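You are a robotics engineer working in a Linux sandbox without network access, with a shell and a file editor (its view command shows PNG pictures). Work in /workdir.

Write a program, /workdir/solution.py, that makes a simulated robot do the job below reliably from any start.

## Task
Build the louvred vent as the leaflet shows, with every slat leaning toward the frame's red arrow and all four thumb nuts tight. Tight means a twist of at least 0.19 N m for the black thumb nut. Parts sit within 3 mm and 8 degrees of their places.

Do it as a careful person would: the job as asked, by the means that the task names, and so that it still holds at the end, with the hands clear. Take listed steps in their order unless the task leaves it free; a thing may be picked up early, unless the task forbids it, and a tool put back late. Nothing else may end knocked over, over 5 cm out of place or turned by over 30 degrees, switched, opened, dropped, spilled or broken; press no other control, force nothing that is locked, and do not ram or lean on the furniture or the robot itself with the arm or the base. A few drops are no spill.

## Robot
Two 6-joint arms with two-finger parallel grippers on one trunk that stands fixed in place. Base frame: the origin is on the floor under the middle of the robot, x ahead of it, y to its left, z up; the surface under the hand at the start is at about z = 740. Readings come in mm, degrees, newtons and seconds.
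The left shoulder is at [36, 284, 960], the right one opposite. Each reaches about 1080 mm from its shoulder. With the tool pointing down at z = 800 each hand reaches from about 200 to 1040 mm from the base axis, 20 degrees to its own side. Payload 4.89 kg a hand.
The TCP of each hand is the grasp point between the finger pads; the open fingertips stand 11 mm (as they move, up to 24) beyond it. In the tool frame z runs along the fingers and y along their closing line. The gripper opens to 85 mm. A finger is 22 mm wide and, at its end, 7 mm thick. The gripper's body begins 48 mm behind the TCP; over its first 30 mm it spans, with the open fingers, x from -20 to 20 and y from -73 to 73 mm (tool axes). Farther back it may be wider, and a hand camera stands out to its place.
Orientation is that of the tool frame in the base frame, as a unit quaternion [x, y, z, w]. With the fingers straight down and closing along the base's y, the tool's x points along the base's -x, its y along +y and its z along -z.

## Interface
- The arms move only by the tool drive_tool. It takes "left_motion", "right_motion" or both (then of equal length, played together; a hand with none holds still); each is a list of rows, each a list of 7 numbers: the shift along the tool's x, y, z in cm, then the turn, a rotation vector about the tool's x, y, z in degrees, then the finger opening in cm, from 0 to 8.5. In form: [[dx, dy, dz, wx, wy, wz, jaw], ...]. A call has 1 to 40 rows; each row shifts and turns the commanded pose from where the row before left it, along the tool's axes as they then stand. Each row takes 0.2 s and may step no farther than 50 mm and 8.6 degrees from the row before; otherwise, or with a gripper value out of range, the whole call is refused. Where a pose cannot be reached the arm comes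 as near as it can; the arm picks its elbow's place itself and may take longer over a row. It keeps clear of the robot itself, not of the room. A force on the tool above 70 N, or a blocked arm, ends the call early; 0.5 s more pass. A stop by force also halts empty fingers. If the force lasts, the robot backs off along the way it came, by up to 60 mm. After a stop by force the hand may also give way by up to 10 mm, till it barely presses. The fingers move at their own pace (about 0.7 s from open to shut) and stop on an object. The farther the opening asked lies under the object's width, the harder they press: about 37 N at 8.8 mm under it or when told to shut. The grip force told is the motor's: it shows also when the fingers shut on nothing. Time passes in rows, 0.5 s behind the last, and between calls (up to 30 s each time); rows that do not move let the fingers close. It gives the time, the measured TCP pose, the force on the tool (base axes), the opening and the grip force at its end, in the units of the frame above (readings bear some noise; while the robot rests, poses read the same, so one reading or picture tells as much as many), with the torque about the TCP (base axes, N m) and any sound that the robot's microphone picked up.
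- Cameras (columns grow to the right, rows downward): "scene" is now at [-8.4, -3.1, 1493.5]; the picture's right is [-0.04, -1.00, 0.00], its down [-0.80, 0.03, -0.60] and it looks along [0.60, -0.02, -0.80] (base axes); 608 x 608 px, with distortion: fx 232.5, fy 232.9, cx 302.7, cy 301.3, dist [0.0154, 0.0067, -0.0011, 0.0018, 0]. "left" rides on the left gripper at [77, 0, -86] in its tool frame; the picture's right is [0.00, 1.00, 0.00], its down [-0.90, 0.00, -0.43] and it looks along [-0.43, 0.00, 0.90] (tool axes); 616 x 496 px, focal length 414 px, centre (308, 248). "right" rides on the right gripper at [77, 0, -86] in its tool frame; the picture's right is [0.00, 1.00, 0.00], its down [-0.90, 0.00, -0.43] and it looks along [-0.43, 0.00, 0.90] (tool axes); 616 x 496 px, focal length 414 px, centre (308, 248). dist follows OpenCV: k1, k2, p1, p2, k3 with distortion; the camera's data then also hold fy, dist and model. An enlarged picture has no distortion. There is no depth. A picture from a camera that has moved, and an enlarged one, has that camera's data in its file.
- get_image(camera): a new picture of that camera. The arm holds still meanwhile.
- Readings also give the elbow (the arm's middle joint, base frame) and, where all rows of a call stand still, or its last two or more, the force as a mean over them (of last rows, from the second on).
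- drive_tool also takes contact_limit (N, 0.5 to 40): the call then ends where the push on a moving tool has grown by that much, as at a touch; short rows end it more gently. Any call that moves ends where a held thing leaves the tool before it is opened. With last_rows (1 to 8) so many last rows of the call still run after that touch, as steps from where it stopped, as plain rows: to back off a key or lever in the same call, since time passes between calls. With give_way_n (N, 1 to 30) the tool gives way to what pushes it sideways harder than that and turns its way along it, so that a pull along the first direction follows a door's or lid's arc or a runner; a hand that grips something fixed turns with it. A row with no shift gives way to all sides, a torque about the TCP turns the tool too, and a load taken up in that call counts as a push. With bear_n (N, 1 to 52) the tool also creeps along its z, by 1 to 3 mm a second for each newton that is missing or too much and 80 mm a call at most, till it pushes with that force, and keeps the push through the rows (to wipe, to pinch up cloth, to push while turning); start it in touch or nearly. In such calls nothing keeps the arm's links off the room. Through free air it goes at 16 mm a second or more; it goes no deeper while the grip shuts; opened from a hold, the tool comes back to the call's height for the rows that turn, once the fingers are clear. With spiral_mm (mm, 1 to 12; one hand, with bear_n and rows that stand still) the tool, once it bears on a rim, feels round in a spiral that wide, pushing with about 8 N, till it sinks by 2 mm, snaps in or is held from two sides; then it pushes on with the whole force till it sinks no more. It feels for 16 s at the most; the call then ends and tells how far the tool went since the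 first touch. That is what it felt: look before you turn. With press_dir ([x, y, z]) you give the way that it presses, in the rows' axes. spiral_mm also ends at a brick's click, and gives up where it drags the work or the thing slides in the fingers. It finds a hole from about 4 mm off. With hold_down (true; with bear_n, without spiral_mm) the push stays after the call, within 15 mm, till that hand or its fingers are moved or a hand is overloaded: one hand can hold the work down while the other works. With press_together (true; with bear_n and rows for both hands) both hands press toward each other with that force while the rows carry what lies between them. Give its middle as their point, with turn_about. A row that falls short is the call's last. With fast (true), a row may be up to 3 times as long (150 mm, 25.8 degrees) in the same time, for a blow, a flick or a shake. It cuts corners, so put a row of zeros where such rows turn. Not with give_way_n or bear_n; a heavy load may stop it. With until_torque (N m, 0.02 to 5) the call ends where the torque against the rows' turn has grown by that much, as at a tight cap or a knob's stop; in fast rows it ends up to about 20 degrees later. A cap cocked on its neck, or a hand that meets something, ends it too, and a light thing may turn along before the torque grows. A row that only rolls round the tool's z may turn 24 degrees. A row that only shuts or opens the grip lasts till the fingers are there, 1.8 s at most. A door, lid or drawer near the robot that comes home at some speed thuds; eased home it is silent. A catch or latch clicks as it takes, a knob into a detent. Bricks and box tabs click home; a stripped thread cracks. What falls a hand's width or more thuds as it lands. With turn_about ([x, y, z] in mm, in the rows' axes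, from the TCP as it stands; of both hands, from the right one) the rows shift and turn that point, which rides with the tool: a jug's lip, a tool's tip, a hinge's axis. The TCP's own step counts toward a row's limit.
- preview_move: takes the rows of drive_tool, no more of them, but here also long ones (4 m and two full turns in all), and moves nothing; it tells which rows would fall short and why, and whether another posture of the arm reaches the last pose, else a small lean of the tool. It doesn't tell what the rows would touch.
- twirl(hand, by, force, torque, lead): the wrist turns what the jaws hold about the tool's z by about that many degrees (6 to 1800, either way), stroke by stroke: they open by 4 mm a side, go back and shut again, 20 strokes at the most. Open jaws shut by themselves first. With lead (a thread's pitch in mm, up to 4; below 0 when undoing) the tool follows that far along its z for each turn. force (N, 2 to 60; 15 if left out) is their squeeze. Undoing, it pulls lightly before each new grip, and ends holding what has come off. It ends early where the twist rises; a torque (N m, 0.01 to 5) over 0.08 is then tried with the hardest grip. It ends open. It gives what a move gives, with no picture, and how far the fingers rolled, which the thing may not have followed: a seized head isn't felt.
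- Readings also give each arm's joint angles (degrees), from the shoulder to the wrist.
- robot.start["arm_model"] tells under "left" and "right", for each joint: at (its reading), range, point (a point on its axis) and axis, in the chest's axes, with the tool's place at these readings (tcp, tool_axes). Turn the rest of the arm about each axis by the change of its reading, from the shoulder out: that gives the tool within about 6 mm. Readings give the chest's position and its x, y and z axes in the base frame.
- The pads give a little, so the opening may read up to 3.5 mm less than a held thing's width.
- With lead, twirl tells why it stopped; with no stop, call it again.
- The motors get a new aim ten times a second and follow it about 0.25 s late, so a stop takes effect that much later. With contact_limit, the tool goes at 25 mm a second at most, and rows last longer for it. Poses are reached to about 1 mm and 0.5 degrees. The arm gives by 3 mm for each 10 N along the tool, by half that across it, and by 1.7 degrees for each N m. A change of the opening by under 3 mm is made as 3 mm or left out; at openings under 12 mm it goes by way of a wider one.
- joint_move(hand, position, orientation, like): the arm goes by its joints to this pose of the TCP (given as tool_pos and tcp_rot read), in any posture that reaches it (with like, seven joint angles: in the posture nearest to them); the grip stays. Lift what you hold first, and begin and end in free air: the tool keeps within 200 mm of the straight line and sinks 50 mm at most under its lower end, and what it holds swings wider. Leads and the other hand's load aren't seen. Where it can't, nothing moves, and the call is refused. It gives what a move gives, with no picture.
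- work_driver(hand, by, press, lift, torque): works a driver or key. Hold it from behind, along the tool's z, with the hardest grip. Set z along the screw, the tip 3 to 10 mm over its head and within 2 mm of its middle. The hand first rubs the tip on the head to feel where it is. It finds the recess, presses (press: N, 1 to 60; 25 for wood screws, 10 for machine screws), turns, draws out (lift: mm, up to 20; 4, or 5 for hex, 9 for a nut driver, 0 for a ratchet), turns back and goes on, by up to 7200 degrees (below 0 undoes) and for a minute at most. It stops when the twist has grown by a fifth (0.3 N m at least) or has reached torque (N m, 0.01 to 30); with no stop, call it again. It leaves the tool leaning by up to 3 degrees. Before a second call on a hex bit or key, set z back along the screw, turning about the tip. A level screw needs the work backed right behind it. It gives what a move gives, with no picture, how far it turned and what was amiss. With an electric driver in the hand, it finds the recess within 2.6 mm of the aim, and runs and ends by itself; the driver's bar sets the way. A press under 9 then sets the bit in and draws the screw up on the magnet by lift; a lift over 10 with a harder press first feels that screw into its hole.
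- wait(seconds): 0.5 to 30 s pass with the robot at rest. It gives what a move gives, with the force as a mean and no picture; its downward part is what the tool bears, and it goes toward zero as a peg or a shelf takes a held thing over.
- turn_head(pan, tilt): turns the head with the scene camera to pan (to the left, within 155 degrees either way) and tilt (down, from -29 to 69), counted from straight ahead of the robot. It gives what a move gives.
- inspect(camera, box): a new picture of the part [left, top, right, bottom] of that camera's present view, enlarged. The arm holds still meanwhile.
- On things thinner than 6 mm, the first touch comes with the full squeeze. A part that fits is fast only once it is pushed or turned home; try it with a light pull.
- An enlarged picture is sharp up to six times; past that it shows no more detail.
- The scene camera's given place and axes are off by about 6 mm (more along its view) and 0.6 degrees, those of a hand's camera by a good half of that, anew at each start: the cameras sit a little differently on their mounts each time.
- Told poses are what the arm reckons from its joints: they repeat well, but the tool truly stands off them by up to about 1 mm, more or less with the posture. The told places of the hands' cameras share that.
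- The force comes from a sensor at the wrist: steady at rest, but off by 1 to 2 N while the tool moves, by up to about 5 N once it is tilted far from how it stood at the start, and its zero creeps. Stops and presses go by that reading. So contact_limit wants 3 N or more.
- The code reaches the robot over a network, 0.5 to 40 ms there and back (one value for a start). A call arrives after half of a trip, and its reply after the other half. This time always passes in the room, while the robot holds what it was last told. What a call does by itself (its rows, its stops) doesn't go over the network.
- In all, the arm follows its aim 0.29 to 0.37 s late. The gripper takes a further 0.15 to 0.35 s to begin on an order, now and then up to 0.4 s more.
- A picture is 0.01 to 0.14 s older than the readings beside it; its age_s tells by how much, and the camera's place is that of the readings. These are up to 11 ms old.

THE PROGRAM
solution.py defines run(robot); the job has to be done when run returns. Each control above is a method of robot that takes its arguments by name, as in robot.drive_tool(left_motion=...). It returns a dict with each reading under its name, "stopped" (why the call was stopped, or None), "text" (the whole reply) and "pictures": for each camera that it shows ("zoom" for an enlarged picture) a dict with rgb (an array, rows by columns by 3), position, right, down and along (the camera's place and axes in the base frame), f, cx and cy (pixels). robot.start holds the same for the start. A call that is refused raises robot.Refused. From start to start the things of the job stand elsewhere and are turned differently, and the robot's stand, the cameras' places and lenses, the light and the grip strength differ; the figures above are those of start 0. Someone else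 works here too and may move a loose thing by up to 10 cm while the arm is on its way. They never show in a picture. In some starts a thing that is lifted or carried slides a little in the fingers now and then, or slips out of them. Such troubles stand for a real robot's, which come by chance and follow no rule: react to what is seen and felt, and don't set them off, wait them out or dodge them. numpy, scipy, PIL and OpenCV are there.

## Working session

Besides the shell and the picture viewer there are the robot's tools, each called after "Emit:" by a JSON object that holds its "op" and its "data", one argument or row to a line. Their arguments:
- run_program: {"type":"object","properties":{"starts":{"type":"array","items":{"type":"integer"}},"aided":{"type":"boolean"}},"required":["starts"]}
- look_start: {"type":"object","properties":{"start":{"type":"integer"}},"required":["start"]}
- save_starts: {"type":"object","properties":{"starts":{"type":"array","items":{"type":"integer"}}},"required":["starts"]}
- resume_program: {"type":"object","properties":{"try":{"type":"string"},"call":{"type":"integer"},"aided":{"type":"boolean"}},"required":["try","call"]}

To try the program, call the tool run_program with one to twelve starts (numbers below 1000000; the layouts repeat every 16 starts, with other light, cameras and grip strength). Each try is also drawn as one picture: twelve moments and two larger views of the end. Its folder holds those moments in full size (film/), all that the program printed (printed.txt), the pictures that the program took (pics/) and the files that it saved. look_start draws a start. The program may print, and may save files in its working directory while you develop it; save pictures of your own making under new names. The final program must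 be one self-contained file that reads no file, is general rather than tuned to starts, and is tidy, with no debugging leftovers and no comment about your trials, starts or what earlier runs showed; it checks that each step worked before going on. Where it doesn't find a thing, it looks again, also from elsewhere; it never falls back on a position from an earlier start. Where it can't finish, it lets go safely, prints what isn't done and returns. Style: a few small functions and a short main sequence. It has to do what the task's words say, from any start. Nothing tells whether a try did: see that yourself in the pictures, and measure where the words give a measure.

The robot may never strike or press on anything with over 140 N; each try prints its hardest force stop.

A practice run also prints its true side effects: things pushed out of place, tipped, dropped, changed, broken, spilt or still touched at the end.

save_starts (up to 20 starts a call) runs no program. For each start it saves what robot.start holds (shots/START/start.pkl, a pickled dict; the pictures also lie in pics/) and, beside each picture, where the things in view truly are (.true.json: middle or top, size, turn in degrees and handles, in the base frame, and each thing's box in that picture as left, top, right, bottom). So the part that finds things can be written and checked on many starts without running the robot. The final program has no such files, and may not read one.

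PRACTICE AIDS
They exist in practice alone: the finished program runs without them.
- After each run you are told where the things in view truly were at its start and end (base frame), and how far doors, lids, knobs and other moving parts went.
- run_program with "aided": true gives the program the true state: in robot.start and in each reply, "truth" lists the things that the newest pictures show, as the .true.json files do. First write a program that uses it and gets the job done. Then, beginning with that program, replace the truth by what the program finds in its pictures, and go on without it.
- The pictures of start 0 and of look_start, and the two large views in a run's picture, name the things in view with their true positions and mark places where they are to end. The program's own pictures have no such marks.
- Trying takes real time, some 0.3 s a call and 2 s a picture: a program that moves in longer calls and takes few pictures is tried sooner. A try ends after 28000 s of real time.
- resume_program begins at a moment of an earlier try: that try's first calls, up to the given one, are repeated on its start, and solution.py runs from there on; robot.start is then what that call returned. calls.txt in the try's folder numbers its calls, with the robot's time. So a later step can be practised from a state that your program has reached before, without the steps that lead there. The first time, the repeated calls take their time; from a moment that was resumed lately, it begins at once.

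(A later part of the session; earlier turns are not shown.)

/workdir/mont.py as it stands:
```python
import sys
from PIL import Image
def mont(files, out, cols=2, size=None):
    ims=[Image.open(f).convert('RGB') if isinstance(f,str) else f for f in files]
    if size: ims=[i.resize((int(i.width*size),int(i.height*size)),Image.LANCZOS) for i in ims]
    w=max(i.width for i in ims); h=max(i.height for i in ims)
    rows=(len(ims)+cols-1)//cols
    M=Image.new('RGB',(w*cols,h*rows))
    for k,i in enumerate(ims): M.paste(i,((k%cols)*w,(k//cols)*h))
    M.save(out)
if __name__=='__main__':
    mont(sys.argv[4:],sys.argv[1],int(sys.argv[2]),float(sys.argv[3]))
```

Emit:
{"op": "run_program", "data": {
  "starts": [2000,2001,2002,2003,2004,2005,2006,2007,2008,2009,2010,2011]
}}

```text
start 2000: the program ran to its end; ended at 1900 s after 673 calls; force stops 0; side effects: none; picture: runs/033_start2000/film.png
truly, at the start (base frame, mm): vent frame middle [744.0, -106.0, 771.0], turned -93.0 degrees; slotted comb middle [536.0, 230.0, 750.0], turned -95.0 degrees; slotted comb middle [601.0, 220.0, 750.0], turned -92.0 degrees; louvre slat middle [621.0, 430.0, 744.0], turned 157.0 degrees; louvre slat middle [913.0, 299.0, 744.0], turned 3.0 degrees; louvre slat middle [775.0, 267.0, 769.0], turned 90.0 degrees; louvre slat middle [775.0, 223.0, 769.0], turned -90.0 degrees; louvre slat middle [775.0, 193.0, 769.0], turned -90.0 degrees; louvre slat middle [887.0, 60.0, 744.0], turned -12.0 degrees; louvre slat middle [542.0, -24.0, 744.0], turned -157.0 degrees; louvre slat middle [732.0, 73.0, 752.0], turned 102.0 degrees; spacer sleeve middle [555.0, -148.0, 763.0], turned -162.0 degrees; spacer sleeve middle [600.0, -148.0, 763.0], turned 129.0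 degrees; spacer sleeve middle [521.0, -174.0, 763.0], turned 72.0 degrees; spacer sleeve middle [802.0, -346.0, 763.0], turned 9.0 degrees; finger guard middle [799.0, -493.0, 751.0], turned -26.0 degrees
truly, at the end (base frame, mm): vent frame middle [743.0, -106.0, 771.0], turned -93.0 degrees; slotted comb middle [801.0, -109.0, 752.0], turned -93.0 degrees; slotted comb middle [685.0, -103.0, 752.0], turned 87.0 degrees; louvre slat middle [742.0, -123.0, 768.0], turned -93.0 degrees; louvre slat middle [741.0, -144.0, 768.0], turned -93.0 degrees; louvre slat middle [746.0, -39.0, 768.0], turned -93.0 degrees; louvre slat middle [745.0, -60.0, 768.0], turned -93.0 degrees; louvre slat middle [744.0, -81.0, 768.0], turned -93.0 degrees; louvre slat middle [739.0, -186.0, 768.0], turned -93.0 degrees; louvre slat middle [743.0, -102.0, 768.0], turned -93.0 degrees; louvre slat middle [740.0, -165.0, 768.0], turned -93.0 degrees; spacer sleeve middle [690.0, 0.0, 767.0], turned 111.0 degrees; spacer sleeve middle [795.0, -213.0, 767.0], turned 37.0 degrees; spacer sleeve middle [679.0, -207.0, 767.0], turned -169.0 degrees; spacer sleeve middle [806.0, -6.0, 767.0], turned -97.0 degrees; finger guard middle [742.0, -107.0, 801.0], turned -93.0 degrees
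Looking again: the comb sits awry in the fingers
The vent is built and its nuts are tight.

start 2001: the program ran to its end; ended at 1707 s after 604 calls; force stops 0; side effects: none; picture: runs/033_start2001/film.png
truly, at the start (base frame, mm): vent frame middle [725.0, -80.0, 771.0], turned -90.0 degrees; slotted comb middle [582.0, 168.0, 750.0], turned -89.0 degrees; slotted comb middle [640.0, 257.0, 750.0], turned -92.0 degrees; louvre slat middle [730.0, 431.0, 744.0], turned 23.0 degrees; louvre slat middle [775.0, 297.0, 769.0], turned 90.0 degrees; louvre slat middle [909.0, 334.0, 744.0], turned 165.0 degrees; louvre slat middle [775.0, 223.0, 769.0], turned -90.0 degrees; louvre slat middle [775.0, 193.0, 769.0], turned -90.0 degrees; louvre slat middle [544.0, -9.0, 744.0], turned -109.0 degrees; louvre slat middle [775.0, 133.0, 769.0], turned -90.0 degrees; louvre slat middle [775.0, 103.0, 769.0], turned -90.0 degrees; spacer sleeve middle [901.0, -124.0, 763.0], turned -18.0 degrees; spacer sleeve middle [845.0, -73.0, 763.0], turned 29.0 degrees; spacer sleeve middle [558.0, -556.0, 763.0], turned 111.0 degrees; spacer sleeve middle [595.0, -63.0, 763.0], turned -132.0 degrees; finger guard middle [880.0, -445.0, 751.0], turned 161.0 degrees
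truly, at the end (base frame, mm): vent frame middle [724.0, -80.0, 771.0], turned -90.0 degrees; slotted comb middle [782.0, -80.0, 752.0], turned -90.0 degrees; slotted comb middle [665.0, -80.0, 752.0], turned 90.0 degrees; louvre slat middle [723.0, -118.0, 768.0], turned -90.0 degrees; louvre slat middle [724.0, -13.0, 768.0], turned -90.0 degrees; louvre slat middle [723.0, -139.0, 768.0], turned -90.0 degrees; louvre slat middle [724.0, -34.0, 768.0], turned -90.0 degrees; louvre slat middle [724.0, -55.0, 768.0], turned -90.0 degrees; louvre slat middle [723.0, -160.0, 768.0], turned -90.0 degrees; louvre slat middle [725.0, -76.0, 768.0], turned -90.0 degrees; louvre slat middle [724.0, -97.0, 768.0], turned -90.0 degrees; spacer sleeve middle [781.0, -184.0, 767.0], turned -12.0 degrees; finger guard middle [723.0, -81.0, 801.0], turned 90.0 degrees; black thumb nut middle [782.0, 24.0, 800.0], turned -108.0 degrees; black thumb nut middle [782.0, -184.0, 800.0], turned -66.0 degrees; black thumb nut middle [666.0, -184.0, 800.0], turned 163.0 degrees
The vent is built and its nuts are tight.

start 2002: the program ran to its end; ended at 1791 s after 618 calls; force stops 0; side effects: none; picture: runs/033_start2002/film.png
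truly, at the start (base frame, mm): vent frame middle [675.0, -76.0, 771.0], turned -102.0 degrees; slotted comb middle [513.0, 237.0, 750.0], turned -84.0 degrees; slotted comb middle [594.0, 213.0, 750.0], turned -94.0 degrees; louvre slat middle [725.0, 327.0, 769.0], turned 90.0 degrees; louvre slat middle [707.0, 297.0, 769.0], turned 90.0 degrees; louvre slat middle [725.0, 410.0, 744.0], turned -89.0 degrees; louvre slat middle [725.0, 223.0, 769.0], turned -90.0 degrees; louvre slat middle [725.0, 193.0, 769.0], turned -90.0 degrees; louvre slat middle [447.0, 146.0, 744.0], turned -176.0 degrees; louvre slat middle [725.0, 133.0, 769.0], turned -90.0 degrees; louvre slat middle [725.0, 103.0, 769.0], turned -90.0 degrees; spacer sleeve middle [458.0, -333.0, 763.0], turned -98.0 degrees; spacer sleeve middle [572.0, -505.0, 763.0], turned -179.0 degrees; spacer sleeve middle [468.0, -165.0, 763.0], turned -66.0 degrees; spacer sleeve middle [664.0, -245.0, 763.0], turned 166.0 degrees; finger guard middle [801.0, -421.0, 751.0], turned -167.0 degrees
truly, at the end (base frame, mm): vent frame middle [676.0, -76.0, 771.0], turned -103.0 degrees; slotted comb middle [733.0, -89.0, 752.0], turned -103.0 degrees; slotted comb middle [620.0, -63.0, 752.0], turned 77.0 degrees; louvre slat middle [668.0, -113.0, 768.0], turned -103.0 degrees; louvre slat middle [672.0, -93.0, 768.0], turned -103.0 degrees; louvre slat middle [658.0, -154.0, 768.0], turned -103.0 degrees; louvre slat middle [682.0, -52.0, 768.0], turned -103.0 degrees; louvre slat middle [678.0, -72.0, 768.0], turned -103.0 degrees; louvre slat middle [663.0, -134.0, 768.0], turned -103.0 degrees; louvre slat middle [692.0, -11.0, 768.0], turned -103.0 degrees; louvre slat middle [687.0, -31.0, 768.0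], turned -103.0 degrees; spacer sleeve middle [756.0, 13.0, 767.0], turned 85.0 degrees; spacer sleeve middle [597.0, -165.0, 767.0], turned 161.0 degrees; finger guard middle [676.0, -76.0, 801.0], turned 77.0 degrees; black thumb nut middle [710.0, -190.0, 800.0], turned -176.0 degrees; black thumb nut middle [755.0, 13.0, 800.0], turned 62.0 degrees
The vent is built and its nuts are tight.

start 2003: the program ran to its end; ended at 1914 s after 714 calls; force stops 0; side effects: none; picture: runs/033_start2003/film.png
truly, at the start (base frame, mm): vent frame middle [631.0, -165.0, 771.0], turned 12.0 degrees; slotted comb middle [449.0, 202.0, 750.0], turned 83.0 degrees; slotted comb middle [520.0, 121.0, 750.0], turned -87.0 degrees; louvre slat middle [812.0, 315.0, 744.0], turned 54.0 degrees; louvre slat middle [628.0, 365.0, 744.0], turned -85.0 degrees; louvre slat middle [675.0, 217.0, 769.0], turned 90.0 degrees; louvre slat middle [675.0, 173.0, 769.0], turned -90.0 degrees; louvre slat middle [675.0, 143.0, 769.0], turned -90.0 degrees; louvre slat middle [675.0, 113.0, 769.0], turned -90.0 degrees; louvre slat middle [555.0, 163.0, 744.0], turned -179.0 degrees; louvre slat middle [675.0, 53.0, 769.0], turned -90.0 degrees; spacer sleeve middle [610.0, -568.0, 763.0], turned 17.0 degrees; spacer sleeve middle [414.0, -438.0, 763.0], turned 163.0 degrees; spacer sleeve middle [733.0, -330.0, 763.0], turned 49.0 degrees; spacer sleeve middle [693.0, -349.0, 763.0], turned -112.0 degrees; finger guard middle [754.0, -504.0, 751.0], turned -94.0 degrees
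truly, at the end (base frame, mm): vent frame middle [630.0, -165.0, 771.0], turned 12.0 degrees; slotted comb middle [618.0, -108.0, 752.0], turned 12.0 degrees; slotted comb middle [641.0, -222.0, 752.0], turned 12.0 degrees; louvre slat middle [688.0, -153.0, 768.0], turned 12.0 degrees; louvre slat middle [667.0, -157.0, 768.0], turned 12.0 degrees; louvre slat middle [585.0, -174.0, 768.0], turned 12.0 degrees; louvre slat middle [626.0, -166.0, 768.0], turned 12.0 degrees; louvre slat middle [646.0, -162.0, 768.0], turned 12.0 degrees; louvre slat middle [564.0, -179.0, 768.0], turned 12.0 degrees; louvre slat middle [708.0, -149.0, 768.0], turned 12.0 degrees; louvre slat middle [605.0, -170.0, 768.0], turned 12.0 degrees; spacer sleeve middle [516.0, -129.0, 767.0], turned -112.0 degrees; finger guard middle [630.0, -166.0, 801.0], turned 12.0 degrees; black thumb nut middle [743.0, -200.0, 800.0], turned 136.0 degrees; black thumb nut middle [540.0, -243.0, 800.0], turned -82.0 degrees; black thumb nut middle [516.0, -130.0, 800.0], turned -112.0 degrees
Looking again: the comb has slipped out
Looking again: a comb had to be set down on its way
Looking again: the fingers met something on their way down
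Looking again: the slat has slipped out
The vent is built and its nuts are tight.

start 2004: the program ran to its end; ended at 1911 s after 718 calls; force stops 0; side effects: none; picture: runs/033_start2004/film.png
truly, at the start (base frame, mm): vent frame middle [601.0, -26.0, 771.0], turned 81.0 degrees; slotted comb middle [541.0, 250.0, 750.0], turned 95.0 degrees; slotted comb middle [622.0, 249.0, 750.0], turned -90.0 degrees; louvre slat middle [775.0, 377.0, 769.0], turned 90.0 degrees; louvre slat middle [788.0, 466.0, 744.0], turned -148.0 degrees; louvre slat middle [678.0, 343.0, 744.0], turned 7.0 degrees; louvre slat middle [775.0, 273.0, 769.0], turned -90.0 degrees; louvre slat middle [775.0, 243.0, 769.0], turned -90.0 degrees; louvre slat middle [775.0, 213.0, 769.0], turned -90.0 degrees; louvre slat middle [793.0, 67.0, 744.0], turned 135.0 degrees; louvre slat middle [775.0, 153.0, 769.0], turned -90.0 degrees; spacer sleeve middle [525.0, -216.0, 763.0], turned 16.0 degrees; spacer sleeve middle [516.0, -308.0, 763.0], turned 22.0 degrees; spacer sleeve middle [681.0, -342.0, 763.0], turned 71.0 degrees; spacer sleeve middle [826.0, -102.0, 763.0], turned 15.0 degrees; finger guard middle [787.0, -325.0, 751.0], turned -92.0 degrees
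truly, at the end (base frame, mm): vent frame middle [605.0, -26.0, 771.0], turned 80.0 degrees; slotted comb middle [547.0, -16.0, 752.0], turned -100.0 degrees; slotted comb middle [662.0, -36.0, 752.0], turned 80.0 degrees; louvre slat middle [597.0, -71.0, 768.0], turned 80.0 degrees; louvre slat middle [612.0, 12.0, 768.0], turned 80.0 degrees; louvre slat middle [609.0, -9.0, 768.0], turned 80.0 degrees; louvre slat middle [593.0, -92.0, 768.0], turned 80.0 degrees; louvre slat middle [601.0, -50.0, 768.0], turned 80.0 degrees; louvre slat middle [605.0, -30.0, 768.0], turned 80.0 degrees; louvre slat middle [615.0, 33.0, 768.0], turned 80.0 degrees; louvre slat middle [619.0, 53.0, 768.0], turned 80.0 degrees; spacer sleeve middle [529.0, -119.0, 767.0], turned 61.0 degrees; finger guard middle [605.0, -26.0, 801.0], turned -100.0 degrees; black thumb nut middle [679.0, 66.0, 800.0], turned -58.0 degrees; black thumb nut middle [565.0, 86.0, 800.0], turned 168.0 degrees; black thumb nut middle [644.0, -139.0, 800.0], turned -145.0 degrees
Looking again: the comb sits awry in the fingers
Looking again: the fingers met something on their way down
Looking again: the guard has slipped out
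The vent is built and its nuts are tight.

start 2005: the program ran to its end; ended at 1768 s after 633 calls; force stops 0; side effects: none; picture: runs/033_start2005/film.png
truly, at the start (base frame, mm): vent frame middle [725.0, -26.0, 771.0], turned -89.0 degrees; slotted comb middle [563.0, 231.0, 750.0], turned 92.0 degrees; slotted comb middle [625.0, 243.0, 750.0], turned -86.0 degrees; louvre slat middle [775.0, 377.0, 769.0], turned 90.0 degrees; louvre slat middle [775.0, 347.0, 769.0], turned 90.0 degrees; louvre slat middle [862.0, 303.0, 767.0], turned -92.0 degrees; louvre slat middle [775.0, 273.0, 769.0], turned -90.0 degrees; louvre slat middle [717.0, 482.0, 744.0], turned 49.0 degrees; louvre slat middle [503.0, 199.0, 744.0], turned -174.0 degrees; louvre slat middle [896.0, -51.0, 744.0], turned 24.0 degrees; louvre slat middle [775.0, 153.0, 769.0], turned -90.0 degrees; spacer sleeve middle [637.0, -449.0, 746.0], turned 1.0 degrees; spacer sleeve middle [614.0, -23.0, 763.0], turned 22.0 degrees; spacer sleeve middle [859.0, -161.0, 763.0], turned 151.0 degrees; spacer sleeve middle [681.0, -323.0, 763.0], turned -159.0 degrees; finger guard middle [824.0, -312.0, 751.0], turned -95.0 degrees
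truly, at the end (base frame, mm): vent frame middle [724.0, -25.0, 771.0], turned -89.0 degrees; slotted comb middle [782.0, -25.0, 752.0], turned 91.0 degrees; slotted comb middle [666.0, -26.0, 752.0], turned -89.0 degrees; louvre slat middle [723.0, -1.0, 768.0], turned -89.0 degrees; louvre slat middle [722.0, 20.0, 768.0], turned -89.0 degrees; louvre slat middle [724.0, -43.0, 768.0], turned -89.0 degrees; louvre slat middle [723.0, 41.0, 768.0], turned -89.0 degrees; louvre slat middle [725.0, -85.0, 768.0], turned -89.0 degrees; louvre slat middle [724.0, -64.0, 768.0], turned -89.0 degrees; louvre slat middle [725.0, -106.0, 768.0], turned -89.0 degrees; louvre slat middle [724.0, -22.0, 768.0], turned -89.0 degrees; spacer sleeve middle [781.0, 79.0, 767.0], turned 23.0 degrees; spacer sleeve middle [668.0, -130.0, 767.0], turned -42.0 degrees; spacer sleeve middle [664.0, 78.0, 767.0], turned -22.0 degrees; finger guard middle [723.0, -26.0, 801.0], turned 91.0 degrees; black thumb nut middle [784.0, -128.0, 800.0], turned -153.0 degrees
Looking again: the fingers have no hold of the nut
The vent is built and its nuts are tight.

start 2006: the program ran to its end; ended at 1912 s after 696 calls; force stops 0; side effects: none; picture: runs/033_start2006/film.png
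truly, at the start (base frame, mm): vent frame middle [768.0, -87.0, 771.0], turned 176.0 degrees; slotted comb middle [629.0, 156.0, 750.0], turned -92.0 degrees; slotted comb middle [674.0, 142.0, 750.0], turned -92.0 degrees; louvre slat middle [591.0, 101.0, 744.0], turned -4.0 degrees; louvre slat middle [978.0, 238.0, 744.0], turned -103.0 degrees; louvre slat middle [711.0, 282.0, 744.0], turned -178.0 degrees; louvre slat middle [825.0, 173.0, 769.0], turned -90.0 degrees; louvre slat middle [825.0, 143.0, 769.0], turned -90.0 degrees; louvre slat middle [825.0, 113.0, 769.0], turned -90.0 degrees; louvre slat middle [825.0, 83.0, 769.0], turned -90.0 degrees; louvre slat middle [825.0, 53.0, 769.0], turned -90.0 degrees; spacer sleeve middle [619.0, -240.0, 763.0], turned -177.0 degrees; spacer sleeve middle [577.0, -94.0, 763.0], turned 58.0 degrees; spacer sleeve middle [657.0, -584.0, 763.0], turned -54.0 degrees; spacer sleeve middle [726.0, -304.0, 763.0], turned -68.0 degrees; finger guard middle [868.0, -438.0, 751.0], turned -98.0 degrees
truly, at the end (base frame, mm): vent frame middle [753.0, -86.0, 771.0], turned 176.0 degrees; slotted comb middle [749.0, -144.0, 752.0], turned -4.0 degrees; slotted comb middle [757.0, -28.0, 752.0], turned -4.0 degrees; louvre slat middle [694.0, -82.0, 768.0], turned 176.0 degrees; louvre slat middle [673.0, -80.0, 768.0], turned 176.0 degrees; louvre slat middle [715.0, -83.0, 768.0], turned 176.0 degrees; louvre slat middle [798.0, -87.0, 768.0], turned 176.0 degrees; louvre slat middle [777.0, -88.0, 768.0], turned 176.0 degrees; louvre slat middle [756.0, -87.0, 768.0], turned 176.0 degrees; louvre slat middle [736.0, -85.0, 768.0], turned 176.0 degrees; louvre slat middle [819.0, -90.0, 768.0], turned 176.0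 degrees; spacer sleeve middle [854.0, -151.0, 767.0], turned -163.0 degrees; spacer sleeve middle [652.0, -22.0, 767.0], turned 77.0 degrees; spacer sleeve middle [646.0, -137.0, 767.0], turned 50.0 degrees; finger guard middle [753.0, -87.0, 801.0], turned -4.0 degrees; black thumb nut middle [653.0, -22.0, 800.0], turned 163.0 degrees
Looking again: the slat has slipped out
Looking again: the slat has slipped out
Looking again: the fingers have no hold of the guard
The vent is built and its nuts are tight.

start 2007: the program ran to its end; ended at 1762 s after 608 calls; force stops 0; side effects: none; picture: runs/033_start2007/film.png
truly, at the start (base frame, mm): vent frame middle [637.0, -129.0, 771.0], turned -88.0 degrees; slotted comb middle [485.0, 153.0, 750.0], turned -108.0 degrees; slotted comb middle [561.0, 195.0, 750.0], turned -92.0 degrees; louvre slat middle [659.0, 383.0, 744.0], turned 70.0 degrees; louvre slat middle [733.0, 83.0, 769.0], turned -90.0 degrees; louvre slat middle [675.0, 217.0, 769.0], turned 90.0 degrees; louvre slat middle [675.0, 173.0, 769.0], turned -90.0 degrees; louvre slat middle [675.0, 143.0, 769.0], turned -90.0 degrees; louvre slat middle [747.0, -140.0, 744.0], turned -175.0 degrees; louvre slat middle [455.0, -84.0, 744.0], turned -14.0 degrees; louvre slat middle [675.0, 53.0, 769.0], turned -90.0 degrees; spacer sleeve middle [487.0, -219.0, 763.0], turned 66.0 degrees; spacer sleeve middle [521.0, -115.0, 763.0], turned 63.0 degrees; spacer sleeve middle [424.0, -325.0, 763.0], turned 86.0 degrees; spacer sleeve middle [510.0, -76.0, 763.0], turned -137.0 degrees; finger guard middle [747.0, -534.0, 751.0], turned -14.0 degrees
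truly, at the end (base frame, mm): vent frame middle [636.0, -129.0, 771.0], turned -89.0 degrees; slotted comb middle [694.0, -128.0, 752.0], turned 91.0 degrees; slotted comb middle [578.0, -130.0, 752.0], turned 91.0 degrees; louvre slat middle [639.0, -188.0, 768.0], turned -89.0 degrees; louvre slat middle [637.0, -146.0, 768.0], turned -89.0 degrees; louvre slat middle [636.0, -125.0, 768.0], turned -89.0 degrees; louvre slat middle [635.0, -83.0, 768.0], turned -89.0 degrees; louvre slat middle [635.0, -62.0, 768.0], turned -89.0 degrees; louvre slat middle [636.0, -104.0, 768.0], turned -89.0 degrees; louvre slat middle [638.0, -209.0, 768.0], turned -89.0 degrees; louvre slat middle [638.0, -167.0, 768.0], turned -89.0 degrees; spacer sleeve middle [575.0, -26.0, 767.0], turned -67.0 degrees; spacer sleeve middle [697.0, -231.0, 767.0], turned -77.0 degrees; spacer sleeve middle [692.0, -23.0, 767.0], turned 115.0 degrees; finger guard middle [636.0, -129.0, 801.0], turned -89.0 degrees; black thumb nut middle [697.0, -231.0, 800.0], turned -1.0 degrees
The vent is built and its nuts are tight.

start 2008: the program ran to its end; ended at 1315 s after 810 calls; force stops 0; side effects: none; picture: runs/033_start2008/film.png
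truly, at the start (base frame, mm): vent frame middle [793.0, -199.0, 771.0], turned -89.0 degrees; slotted comb middle [612.0, 231.0, 750.0], turned -81.0 degrees; slotted comb middle [678.0, 124.0, 750.0], turned -93.0 degrees; louvre slat middle [825.0, 227.0, 769.0], turned 90.0 degrees; louvre slat middle [713.0, 87.0, 744.0], turned 175.0 degrees; louvre slat middle [825.0, 167.0, 769.0], turned 90.0 degrees; louvre slat middle [825.0, 123.0, 769.0], turned -90.0 degrees; louvre slat middle [825.0, 93.0, 769.0], turned -90.0 degrees; louvre slat middle [825.0, 63.0, 769.0], turned -90.0 degrees; louvre slat middle [802.0, 297.0, 744.0], turned 107.0 degrees; louvre slat middle [825.0, 3.0, 769.0], turned -90.0 degrees; spacer sleeve middle [593.0, -200.0, 763.0], turned -146.0 degrees; spacer sleeve middle [660.0, -659.0, 763.0], turned 34.0 degrees; spacer sleeve middle [616.0, -241.0, 763.0], turned 127.0 degrees; spacer sleeve middle [630.0, -155.0, 763.0], turned -28.0 degrees; finger guard middle [836.0, -501.0, 751.0], turned -74.0 degrees
truly, at the end (base frame, mm): vent frame middle [793.0, -199.0, 771.0], turned -89.0 degrees; slotted comb middle [734.0, -201.0, 752.0], turned 91.0 degrees; slotted comb middle [850.0, -198.0, 752.0], turned 91.0 degrees; louvre slat middle [794.0, -280.0, 768.0], turned -89.0 degrees; louvre slat middle [790.0, -154.0, 768.0], turned -89.0 degrees; louvre slat middle [794.0, -259.0, 768.0], turned -89.0 degrees; louvre slat middle [792.0, -238.0, 768.0], turned -89.0 degrees; louvre slat middle [793.0, -217.0, 768.0], turned -89.0 degrees; louvre slat middle [792.0, -196.0, 768.0], turned -89.0 degrees; louvre slat middle [792.0, -175.0, 768.0], turned -89.0 degrees; louvre slat middle [790.0, -133.0, 768.0], turned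 -89.0 degrees; spacer sleeve middle [852.0, -302.0, 767.0], turned -112.0 degrees; spacer sleeve middle [736.0, -305.0, 767.0], turned 158.0 degrees; finger guard middle [793.0, -199.0, 801.0], turned -89.0 degrees; black thumb nut middle [737.0, -305.0, 806.0], turned 84.0 degrees; black thumb nut middle [950.0, -319.0, 752.0], turned 59.0 degrees
Looking again: the fingers have no hold of the comb
Looking again: a slat had to be set down on its way
Looking again: the nut has slipped out
Looking again: the nut has slipped out
Looking again: a nut had to be set down on its way
Looking again: the left hand does not reach [719.  17. 820.]
Looking again: the fingers met something on their way down
Looking again: the right hand does not reach [ 480. -580. 1060.]
Looking again: a nut had to be set down on its way
Looking again: no hand can get at a nut
Looking again: no hand can get at a nut
Looking again: no hand can get at a nut
Looking again: no hand can get at a nut
Looking again: no hand can get at a nut
Looking again: no hand can get at a nut
Looking again: no hand can get at a nut
Looking again: no hand can get at a nut
Not done: 1 x nut to put in place.
Not done: 4 x nut to tighten.

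start 2009: the program ran to its end; ended at 1761 s after 609 calls; force stops 0; side effects: none; picture: runs/033_start2009/film.png
truly, at the start (base frame, mm): vent frame middle [665.0, -132.0, 771.0], turned -91.0 degrees; slotted comb middle [503.0, 102.0, 750.0], turned -85.0 degrees; slotted comb middle [569.0, 173.0, 750.0], turned -87.0 degrees; louvre slat middle [725.0, 277.0, 769.0], turned 90.0 degrees; louvre slat middle [725.0, 247.0, 769.0], turned 90.0 degrees; louvre slat middle [833.0, -182.0, 744.0], turned -5.0 degrees; louvre slat middle [725.0, 173.0, 769.0], turned -90.0 degrees; louvre slat middle [689.0, 349.0, 744.0], turned 77.0 degrees; louvre slat middle [725.0, 113.0, 769.0], turned -90.0 degrees; louvre slat middle [725.0, 83.0, 769.0], turned -90.0 degrees; louvre slat middle [725.0, 53.0, 769.0], turned -90.0 degrees; spacer sleeve middle [547.0, -379.0, 769.0], turned 57.0 degrees; spacer sleeve middle [540.0, -270.0, 763.0], turned 4.0 degrees; spacer sleeve middle [525.0, -106.0, 763.0], turned -149.0 degrees; spacer sleeve middle [646.0, -301.0, 763.0], turned -76.0 degrees; finger guard middle [824.0, -464.0, 751.0], turned -180.0 degrees
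truly, at the end (base frame, mm): vent frame middle [665.0, -132.0, 771.0], turned -92.0 degrees; slotted comb middle [724.0, -134.0, 752.0], turned -92.0 degrees; slotted comb middle [608.0, -130.0, 752.0], turned -92.0 degrees; louvre slat middle [668.0, -65.0, 768.0], turned -92.0 degrees; louvre slat middle [666.0, -107.0, 768.0], turned -92.0 degrees; louvre slat middle [664.0, -212.0, 768.0], turned -92.0 degrees; louvre slat middle [668.0, -86.0, 768.0], turned -92.0 degrees; louvre slat middle [664.0, -191.0, 768.0], turned -92.0 degrees; louvre slat middle [666.0, -128.0, 768.0], turned -92.0 degrees; louvre slat middle [665.0, -149.0, 768.0], turned -92.0 degrees; louvre slat middle [664.0, -170.0, 768.0], turned -92.0 degrees; spacer sleeve middle [727.0, -30.0, 767.0], turned -140.0 degrees; spacer sleeve middle [605.0, -233.0, 767.0], turned -132.0 degrees; spacer sleeve middle [720.0, -237.0, 767.0], turned -17.0 degrees; spacer sleeve middle [611.0, -26.0, 767.0], turned 102.0 degrees; finger guard middle [666.0, -132.0, 801.0], turned 88.0 degrees
The vent is built and its nuts are tight.

start 2010: the program ran to its end; ended at 1780 s after 625 calls; force stops 0; side effects: none; picture: runs/033_start2010/film.png
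truly, at the start (base frame, mm): vent frame middle [754.0, -92.0, 771.0], turned 25.0 degrees; slotted comb middle [553.0, 181.0, 750.0], turned -80.0 degrees; slotted comb middle [636.0, 275.0, 750.0], turned -92.0 degrees; louvre slat middle [743.0, 416.0, 744.0], turned -178.0 degrees; louvre slat middle [775.0, 297.0, 769.0], turned 90.0 degrees; louvre slat middle [775.0, 267.0, 769.0], turned 90.0 degrees; louvre slat middle [797.0, 391.0, 745.0], turned 168.0 degrees; louvre slat middle [775.0, 193.0, 769.0], turned -90.0 degrees; louvre slat middle [775.0, 163.0, 769.0], turned -90.0 degrees; louvre slat middle [775.0, 133.0, 769.0], turned -90.0 degrees; louvre slat middle [775.0, 103.0, 769.0], turned -90.0 degrees; spacer sleeve middle [520.0, -386.0, 763.0], turned -20.0 degrees; spacer sleeve middle [611.0, -518.0, 763.0], turned 156.0 degrees; spacer sleeve middle [589.0, -275.0, 769.0], turned -46.0 degrees; spacer sleeve middle [558.0, -176.0, 763.0], turned 178.0 degrees; finger guard middle [841.0, -451.0, 751.0], turned 109.0 degrees
truly, at the end (base frame, mm): vent frame middle [753.0, -91.0, 771.0], turned 25.0 degrees; slotted comb middle [728.0, -39.0, 752.0], turned 25.0 degrees; slotted comb middle [778.0, -143.0, 752.0], turned -155.0 degrees; louvre slat middle [825.0, -57.0, 768.0], turned 25.0 degrees; louvre slat middle [692.0, -119.0, 768.0], turned 25.0 degrees; louvre slat middle [712.0, -110.0, 768.0], turned 25.0 degrees; louvre slat middle [806.0, -65.0, 768.0], turned 25.0 degrees; louvre slat middle [731.0, -101.0, 768.0], turned 25.0 degrees; louvre slat middle [750.0, -93.0, 768.0], turned 25.0 degrees; louvre slat middle [769.0, -84.0, 768.0], turned 25.0 degrees; louvre slat middle [788.0, -75.0, 768.0], turned 25.0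 degrees; spacer sleeve middle [634.0, -84.0, 767.0], turned -28.0 degrees; spacer sleeve middle [684.0, -188.0, 767.0], turned 173.0 degrees; finger guard middle [754.0, -90.0, 801.0], turned 25.0 degrees; black thumb nut middle [822.0, 6.0, 800.0], turned -164.0 degrees; black thumb nut middle [872.0, -99.0, 800.0], turned -61.0 degrees
The vent is built and its nuts are tight.

start 2011: the program ran to its end; ended at 1994 s after 705 calls; force stops 0; side effects: none; picture: runs/033_start2011/film.png
truly, at the start (base frame, mm): vent frame middle [867.0, -40.0, 771.0], turned -90.0 degrees; slotted comb middle [654.0, -3.0, 750.0], turned -93.0 degrees; slotted comb middle [731.0, 246.0, 750.0], turned -74.0 degrees; louvre slat middle [826.0, 509.0, 744.0], turned 94.0 degrees; louvre slat middle [875.0, 347.0, 769.0], turned 90.0 degrees; louvre slat middle [974.0, 136.0, 757.0], turned 98.0 degrees; louvre slat middle [875.0, 273.0, 769.0], turned -90.0 degrees; louvre slat middle [627.0, 354.0, 744.0], turned 170.0 degrees; louvre slat middle [875.0, 213.0, 769.0], turned -90.0 degrees; louvre slat middle [875.0, 183.0, 769.0], turned -90.0 degrees; louvre slat middle [1045.0, 362.0, 744.0], turned 91.0 degrees; spacer sleeve middle [793.0, -257.0, 763.0], turned -71.0 degrees; spacer sleeve middle [796.0, -425.0, 763.0], turned 72.0 degrees; spacer sleeve middle [774.0, -486.0, 763.0], turned -128.0 degrees; spacer sleeve middle [620.0, -358.0, 763.0], turned 136.0 degrees; finger guard middle [913.0, -383.0, 751.0], turned 85.0 degrees
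truly, at the end (base frame, mm): vent frame middle [815.0, -42.0, 771.0], turned -90.0 degrees; slotted comb middle [758.0, -42.0, 752.0], turned 90.0 degrees; slotted comb middle [873.0, -42.0, 752.0], turned -90.0 degrees; louvre slat middle [816.0, -38.0, 768.0], turned -90.0 degrees; louvre slat middle [816.0, -59.0, 768.0], turned -90.0 degrees; louvre slat middle [816.0, -101.0, 768.0], turned -90.0 degrees; louvre slat middle [817.0, 25.0, 768.0], turned -90.0 degrees; louvre slat middle [816.0, 4.0, 768.0], turned -90.0 degrees; louvre slat middle [816.0, -17.0, 768.0], turned -90.0 degrees; louvre slat middle [815.0, -80.0, 768.0], turned -90.0 degrees; louvre slat middle [817.0, -122.0, 768.0], turned -90.0 degrees; spacer sleeve middle [874.0, 61.0, 767.0], turned 3.0 degrees; spacer sleeve middle [759.0, 63.0, 767.0], turned 7.0 degrees; finger guard middle [815.0, -41.0, 801.0], turned -90.0 degrees; black thumb nut middle [758.0, 63.0, 800.0], turned 74.0 degrees; black thumb nut middle [757.0, -145.0, 800.0], turned -171.0 degrees
Looking again: the right hand does not reach [896. -34. 903.]
Looking again: a slat had to be set down on its way
Looking again: a slat had to be set down on its way
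The vent is built and its nuts are tight.
```

View /workdir/runs/033_start2008/film.png

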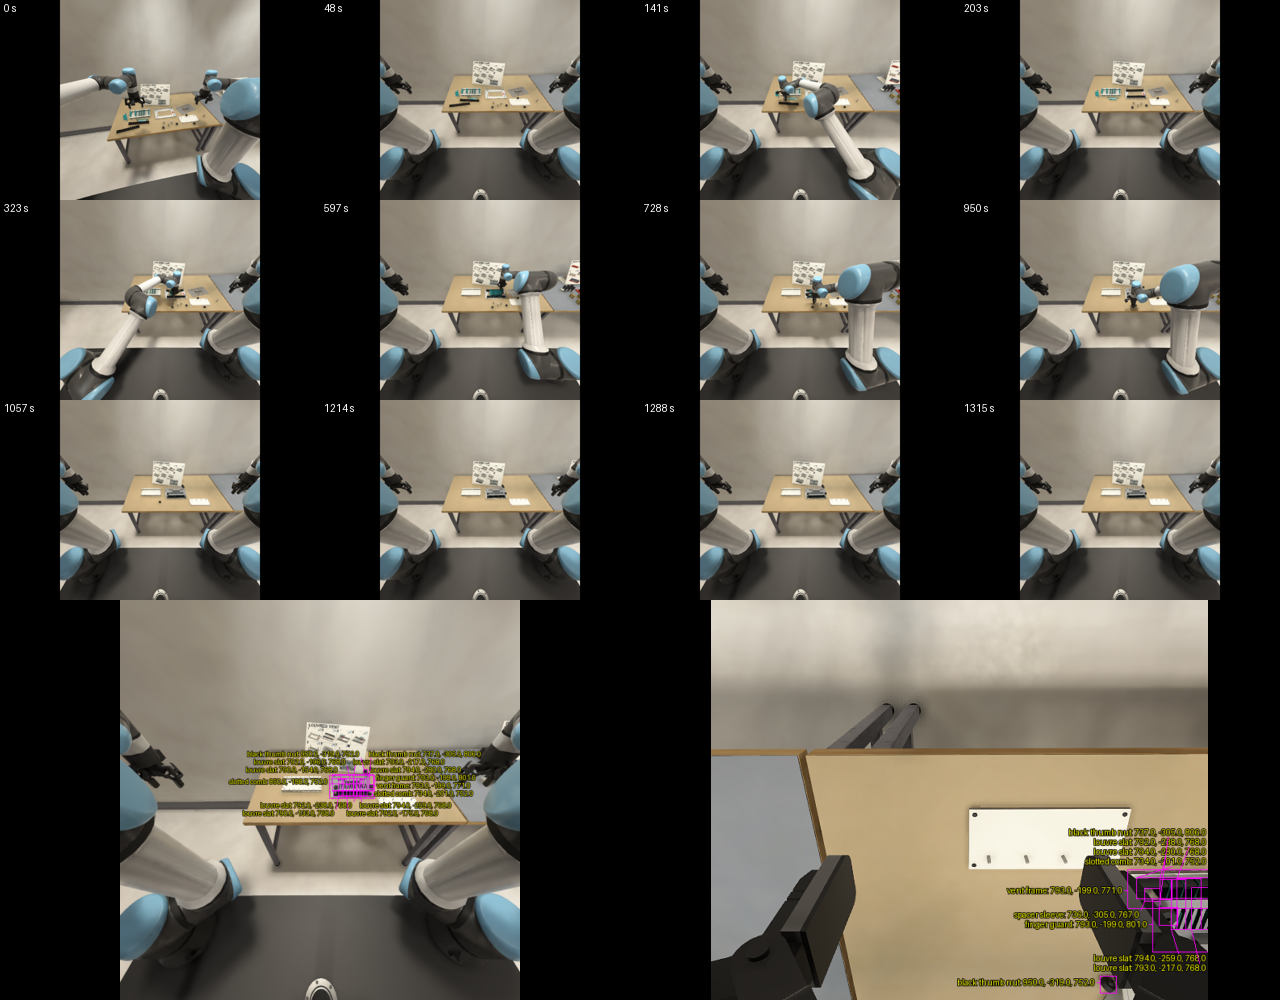

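```bash
cd /workdir/runs/033_start2008; ls; ls pics | wc -l; cat printed.txt; sed -n '560,570p' calls.txt | cut -c1-300; wc -l calls.txt
```

```text
calls.txt
film
film.png
pics
printed.txt
solution.py
666
Looking again: the fingers have no hold of the comb
Looking again: a slat had to be set down on its way
Looking again: the nut has slipped out
Looking again: the nut has slipped out
Looking again: a nut had to be set down on its way
Looking again: the left hand does not reach [719.  17. 820.]
Looking again: the fingers met something on their way down
Looking again: the right hand does not reach [ 480. -580. 1060.]
Looking again: a nut had to be set down on its way
Looking again: no hand can get at a nut
Looking again: no hand can get at a nut
Looking again: no hand can get at a nut
Looking again: no hand can get at a nut
Looking again: no hand can get at a nut
Looking again: no hand can get at a nut
Looking again: no hand can get at a nut
Looking again: no hand can get at a nut
Not done: 1 x nut to put in place.
Not done: 4 x nut to tighten.
560 963.8 s drive_tool
561 963.8 s get_image
562 963.8 s inspect
563 963.8 s inspect
564 963.9 s inspect
565 963.9 s inspect
566 964.0 s inspect
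567 964.0 s inspect
568 964.1 s inspect
569 968.1 s drive_tool
570 968.1 s get_image
810 calls.txt
```

```bash
cd /workdir; ls runs/033_start2008/pics | tail -30; F=$(ls runs/033_start2008/pics/*right.png | tail -4); python mont.py tmp/m.png 2 1 $F; cat dev/hooks.py; cat dev/r.py; cat build.sh
```

```text
842_zoom.json
842_zoom.png
843_zoom.json
843_zoom.png
844_zoom.json
844_zoom.png
846_right.json
846_right.png
848_right.json
848_right.png
850_scene.json
850_scene.png
851_zoom.json
851_zoom.png
852_zoom.json
852_zoom.png
853_zoom.json
853_zoom.png
854_zoom.json
854_zoom.png
855_zoom.json
855_zoom.png
856_zoom.json
856_zoom.png
857_zoom.json
857_zoom.png
859_right.json
859_right.png
861_right.json
861_right.png


# ---------------------------------------------------------------- dev hooks
import os, pickle, time, traceback
np.set_printoptions(precision=2, suppress=True, linewidth=200)
DEV = dict(n=0, t=0, truth=[], pics=0, calls=[], dir='.', quiet=False, states={}, bench=None)
def _truth_pose(t):
    n = t['name'].split()[-1]
    P = shift(*t['centre']) @ turn(z=t['yaw']) @ turn(y=t['tilt'])
    if n in ('frame', 'guard'): P[2, 3] = t['foot_top_z'][0]
    return P @ turn(z=90) if n in ('comb', 'guard') else P
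def _fmt(a):
    if isinstance(a, Thing):
        P = a.pose; r = inv(level(P)) @ P
        s = '%s %s yaw %.1f tilt %.1f pitch %.1f' % (a.shape.name, P[:3, 3].round(1), turn_of(level(P))[2], np.degrees(np.arctan2(r[0, 2], r[2, 2])), np.degrees(np.arcsin(np.clip(r[2, 1], -1, 1))))
        if hasattr(a, 'match'): s += ' m%.2f' % a.match
        c = [(norm(_truth_pose(t)[:3, 3] - P[:3, 3]), i) for i, t in enumerate(DEV['truth']) if t['name'].endswith(a.shape.name)]
        if c and min(c)[0] < 30:
            t = DEV['truth'][min(c)[1]]; s += ' (true %s y%d t%d)' % ((_truth_pose(t) - P)[:3, 3].round(1), t['yaw'], t['tilt'])
        return s
    if isinstance(a, str): return a.split('hand): ')[-1]
    if isinstance(a, (float, np.floating)): return '%.2f' % a
    if isinstance(a, (list, tuple)): return '[' + ' '.join(map(_fmt, a)) + ']'
    return str(a)
def offset(pivot, a, b):
    d = inv(pivot) @ b @ inv(a) @ pivot
    return ' '.join('%.1f' % x for x in [*d[:3, 3], *turn_of(d)])
def true_offset(pivot, shape, pose):
    c = [t for t in DEV['truth'] if t['name'].endswith(shape.name) and norm(t['centre'] - pose[:3, 3]) < 30]
    if not c: return ''
    t = min(c, key=lambda t: norm(t['centre'] - pose[:3, 3])); centre = apply(pose, (0, 0, 11 * (shape is GUARD)))
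    return 'TRUE %s tilt %d height %d' % (((t['centre'] - centre) @ pivot[:3, :3]).round(1), t['tilt'], t['foot_top_z'][1] - t['foot_top_z'][0])
def log(*a):
    line = '#%d %ds c%d ' % (DEV['n'], DEV['t'], time.process_time()) + ' '.join(map(_fmt, a))
    if DEV['dir'] == '.':
        with open('log.txt', 'a') as f: f.write(line + '\n')
    elif not DEV['quiet']: _print(line)
_print = print
def print(*a):
    log('PRINT', *a)
    if DEV['dir'] == '.': _print('#%d' % DEV['n'], *a)
def show(tag, views, items):
    if DEV['quiet']: return
    ims = []
    for view in views if isinstance(views, list) else [views]:
        im = view.rgb.clip(0, 255).astype('u1')
        for shape, pose in items:
            for tint, pts, out in outline(view, shape, pose):
                px = view.pixels(apply(inv(view.camera) @ pose, pts)).round().astype(int); im[px[:, 1], px[:, 0]] = 255, 0, 255
        ims.append(im)
    cv2.imwrite('%s/v%04d_%s.jpg' % (DEV['dir'], DEV['n'], tag), np.hstack(ims)[..., ::-1], [cv2.IMWRITE_JPEG_QUALITY, 92, cv2.IMWRITE_JPEG_SAMPLING_FACTOR, cv2.IMWRITE_JPEG_SAMPLING_FACTOR_444])
def _strip(reply):
    reply = dict(reply)
    reply['pictures'] = {k: {a: b for a, b in p.items() if a != 'rgb'} for k, p in reply.get('pictures', {}).items()}
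    return reply
_init = Bench.__init__
def _init2(self, robot):
    _init(self, robot); DEV['bench'] = self
Bench.__init__ = _init2
def _state():
    b = DEV['bench']
    if b is None: return None
    return dict(things=[(t.shape.name, {k: v for k, v in vars(t).items() if k != 'shape'}) for t in b.things], error=b.scene_error,
                arms=[dict(mount=a.mount, jaw=a.jaw, hold=a.hold, load=b.things.index(a.load) if a.load in b.things else None, pose=a.pose, width=a.width) for a in b.arms])
def _restore(b, st):
    kinds = {s.name: s for s in COUNTS}; b.things = []
    for name, d in st['things']:
        t = Thing(kinds[name], d['pose']); vars(t).update(d); b.things.append(t)
    b.scene_error = st['error']
    for a, d in zip(b.arms, st['arms']):
        a.mount, a.jaw, a.hold, a.load = d['mount'], d['jaw'], d['hold'], None if d['load'] is None else b.things[d['load']]
class Recorder:
    def __init__(s, robot):
        s.robot, s.start, s.Refused = robot, robot.start, robot.Refused
        DEV['calls'].append(('start', {}, _strip(robot.start))); DEV['truth'] = robot.start.get('truth', [])
    def __getattr__(s, name):
        def call(**k):
            DEV['states'][DEV['n']] = _state()
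            DEV['n'] += 1
            try: reply = getattr(s.robot, name)(**k)
            except s.Refused as e:
                DEV['calls'].append((name, k, str(e))); log('REFUSED', name, str(e)[:200]); raise
            DEV['calls'].append((name, k, _strip(reply))); DEV['t'] = reply.get('time_s', DEV['t'])
            if name == 'get_image': DEV['truth'] = reply.get('truth', [])
            return reply
        return call
_run = run
def run(robot):
    try: _run(Recorder(robot))
    except Exception: log(traceback.format_exc()); _print(traceback.format_exc())
    finally: log('end'); DEV['states'][DEV['n']] = _state(); pickle.dump(DEV['calls'], open('calls.pkl', 'wb')); pickle.dump(DEV['states'], open('states.pkl', 'wb'))
from v import *
import v as V, json
exec(compile(open('/workdir/dev/hooks.py').read(),'hooks','exec'),V.__dict__)
from v import *
from v import _restore,_fmt,_truth_pose,_print
print=_print
V.DEV['dir']='/workdir/tmp'
class Run:
    def __init__(s,name):
        s.dir=glob.glob(f'/workdir/runs/{name}')[0]; s.calls=pickle.load(open(s.dir+'/calls.pkl','rb'))
        s.states=pickle.load(open(s.dir+'/states.pkl','rb')) if os.path.exists(s.dir+'/states.pkl') else {}
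        files=sorted(glob.glob(s.dir+'/pics/*.png'),key=lambda f:int(os.path.basename(f).split('_')[0])); files=[f for f in files if not os.path.basename(f).startswith('000_')]
        idx=[i for i,c in enumerate(s.calls) if i and isinstance(c[2],dict) and c[2]['pictures']]
        s.files=dict(zip(idx,files[-len(idx):])) if len(idx)<=len(files) else dict(zip(idx,files))
        s.log=open(s.dir+'/log.txt').read().split('\n')
    def picture(s,n):
        p=dict(list(s.calls[n][2]['pictures'].values())[0]); p['rgb']=cv2.imread(s.files[n])[...,::-1].copy(); return p
    def start_pictures(s):
        return {k:dict(p,rgb=cv2.imread(f'{s.dir}/pics/000_{k}.png')[...,::-1].copy()) for k,p in s.calls[0][2]['pictures'].items()}
    def top(s,n):
        c=cast_of(s.start_pictures()['scene']); return top_view([view_of(p,c,camera_pose(p)) for p in s.tiles(n)[0]])
    def reading(s,n):
        while not(isinstance(s.calls[n][2],dict) and 'left_tool_pos' in s.calls[n][2]): n-=1
        return s.calls[n][2]
    def truth(s,n): return s.calls[n][2].get('truth',[])
    def tiles(s,n):
        while s.calls[n][0]!='inspect' or s.calls[n][1]['camera']!='scene': n-=1
        a=n
        while s.calls[a-1][0]=='inspect': a-=1
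        return [s.picture(i) for i in range(a,n+1)],a-1
    def bench(s,n,after=False):
        """state just before call n's reply is used"""
        class R:
            start=dict(s.reading(n),pictures=s.start_pictures())
            def get_image(_,camera): return dict(pictures={camera:s.picture(n)})
        b=Bench(R()); _restore(b,s.states[n if after else n-1]); V.DEV['truth']=s.truth(n); V.DEV['n']=n
        return b
    def view(s,n):
        b=s.bench(n); arm=b.arms[s.calls[n][1]['camera']=='right']; return b,arm,arm.view()
    def find(s,tag): return [int(l.split()[0][1:]) for l in s.log if l.startswith('#') and ' '.join(l.split()[3:]).startswith(tag)]
def matches(view,items,others,scale=2,reach=2):
    """overlay: green = on an edge, red = not"""
    im=cv2.resize(view.rgb.clip(0,255).astype('u1'),None,fx=scale,fy=scale,interpolation=cv2.INTER_CUBIC); stats=[]
    for shape,pose in items:
        for tint,pts,out in outline(view,shape,pose,[o for o in others if shape is items[0][0] or o[0] is not shape]):
            px=view.pixels(apply(inv(view.camera)@pose,pts)); off,sure=edges(view,tint,px,out,reach); m=sure*np.exp(-.5*off**2/1.2**2)
            stats.append('%s/%s %d %.2f'%(shape.name,tint,len(m),m.mean()))
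            for (u,v),k in zip((px+.5)*scale-.5,m): cv2.circle(im,(int(round(u)),int(round(v))),1,(int(255*(1-k)),int(255*k),0),-1)
    return Image.fromarray(im),stats
def overview(r,n,b):
    v=r.top(n); v.camera=b.scene_error@v.camera; b.overview=v; b.front=front_edge(v); return v
#!/bin/bash
# ./build.sh dev [extra.py]  |  ./build.sh final
cd /workdir
if [ "$1" = final ]; then cat src/*.py | grep -v '# dev$' > solution.py
else cat src/*.py $2 dev/hooks.py > solution.py; fi
python -c "import solution" && wc -l solution.py
```

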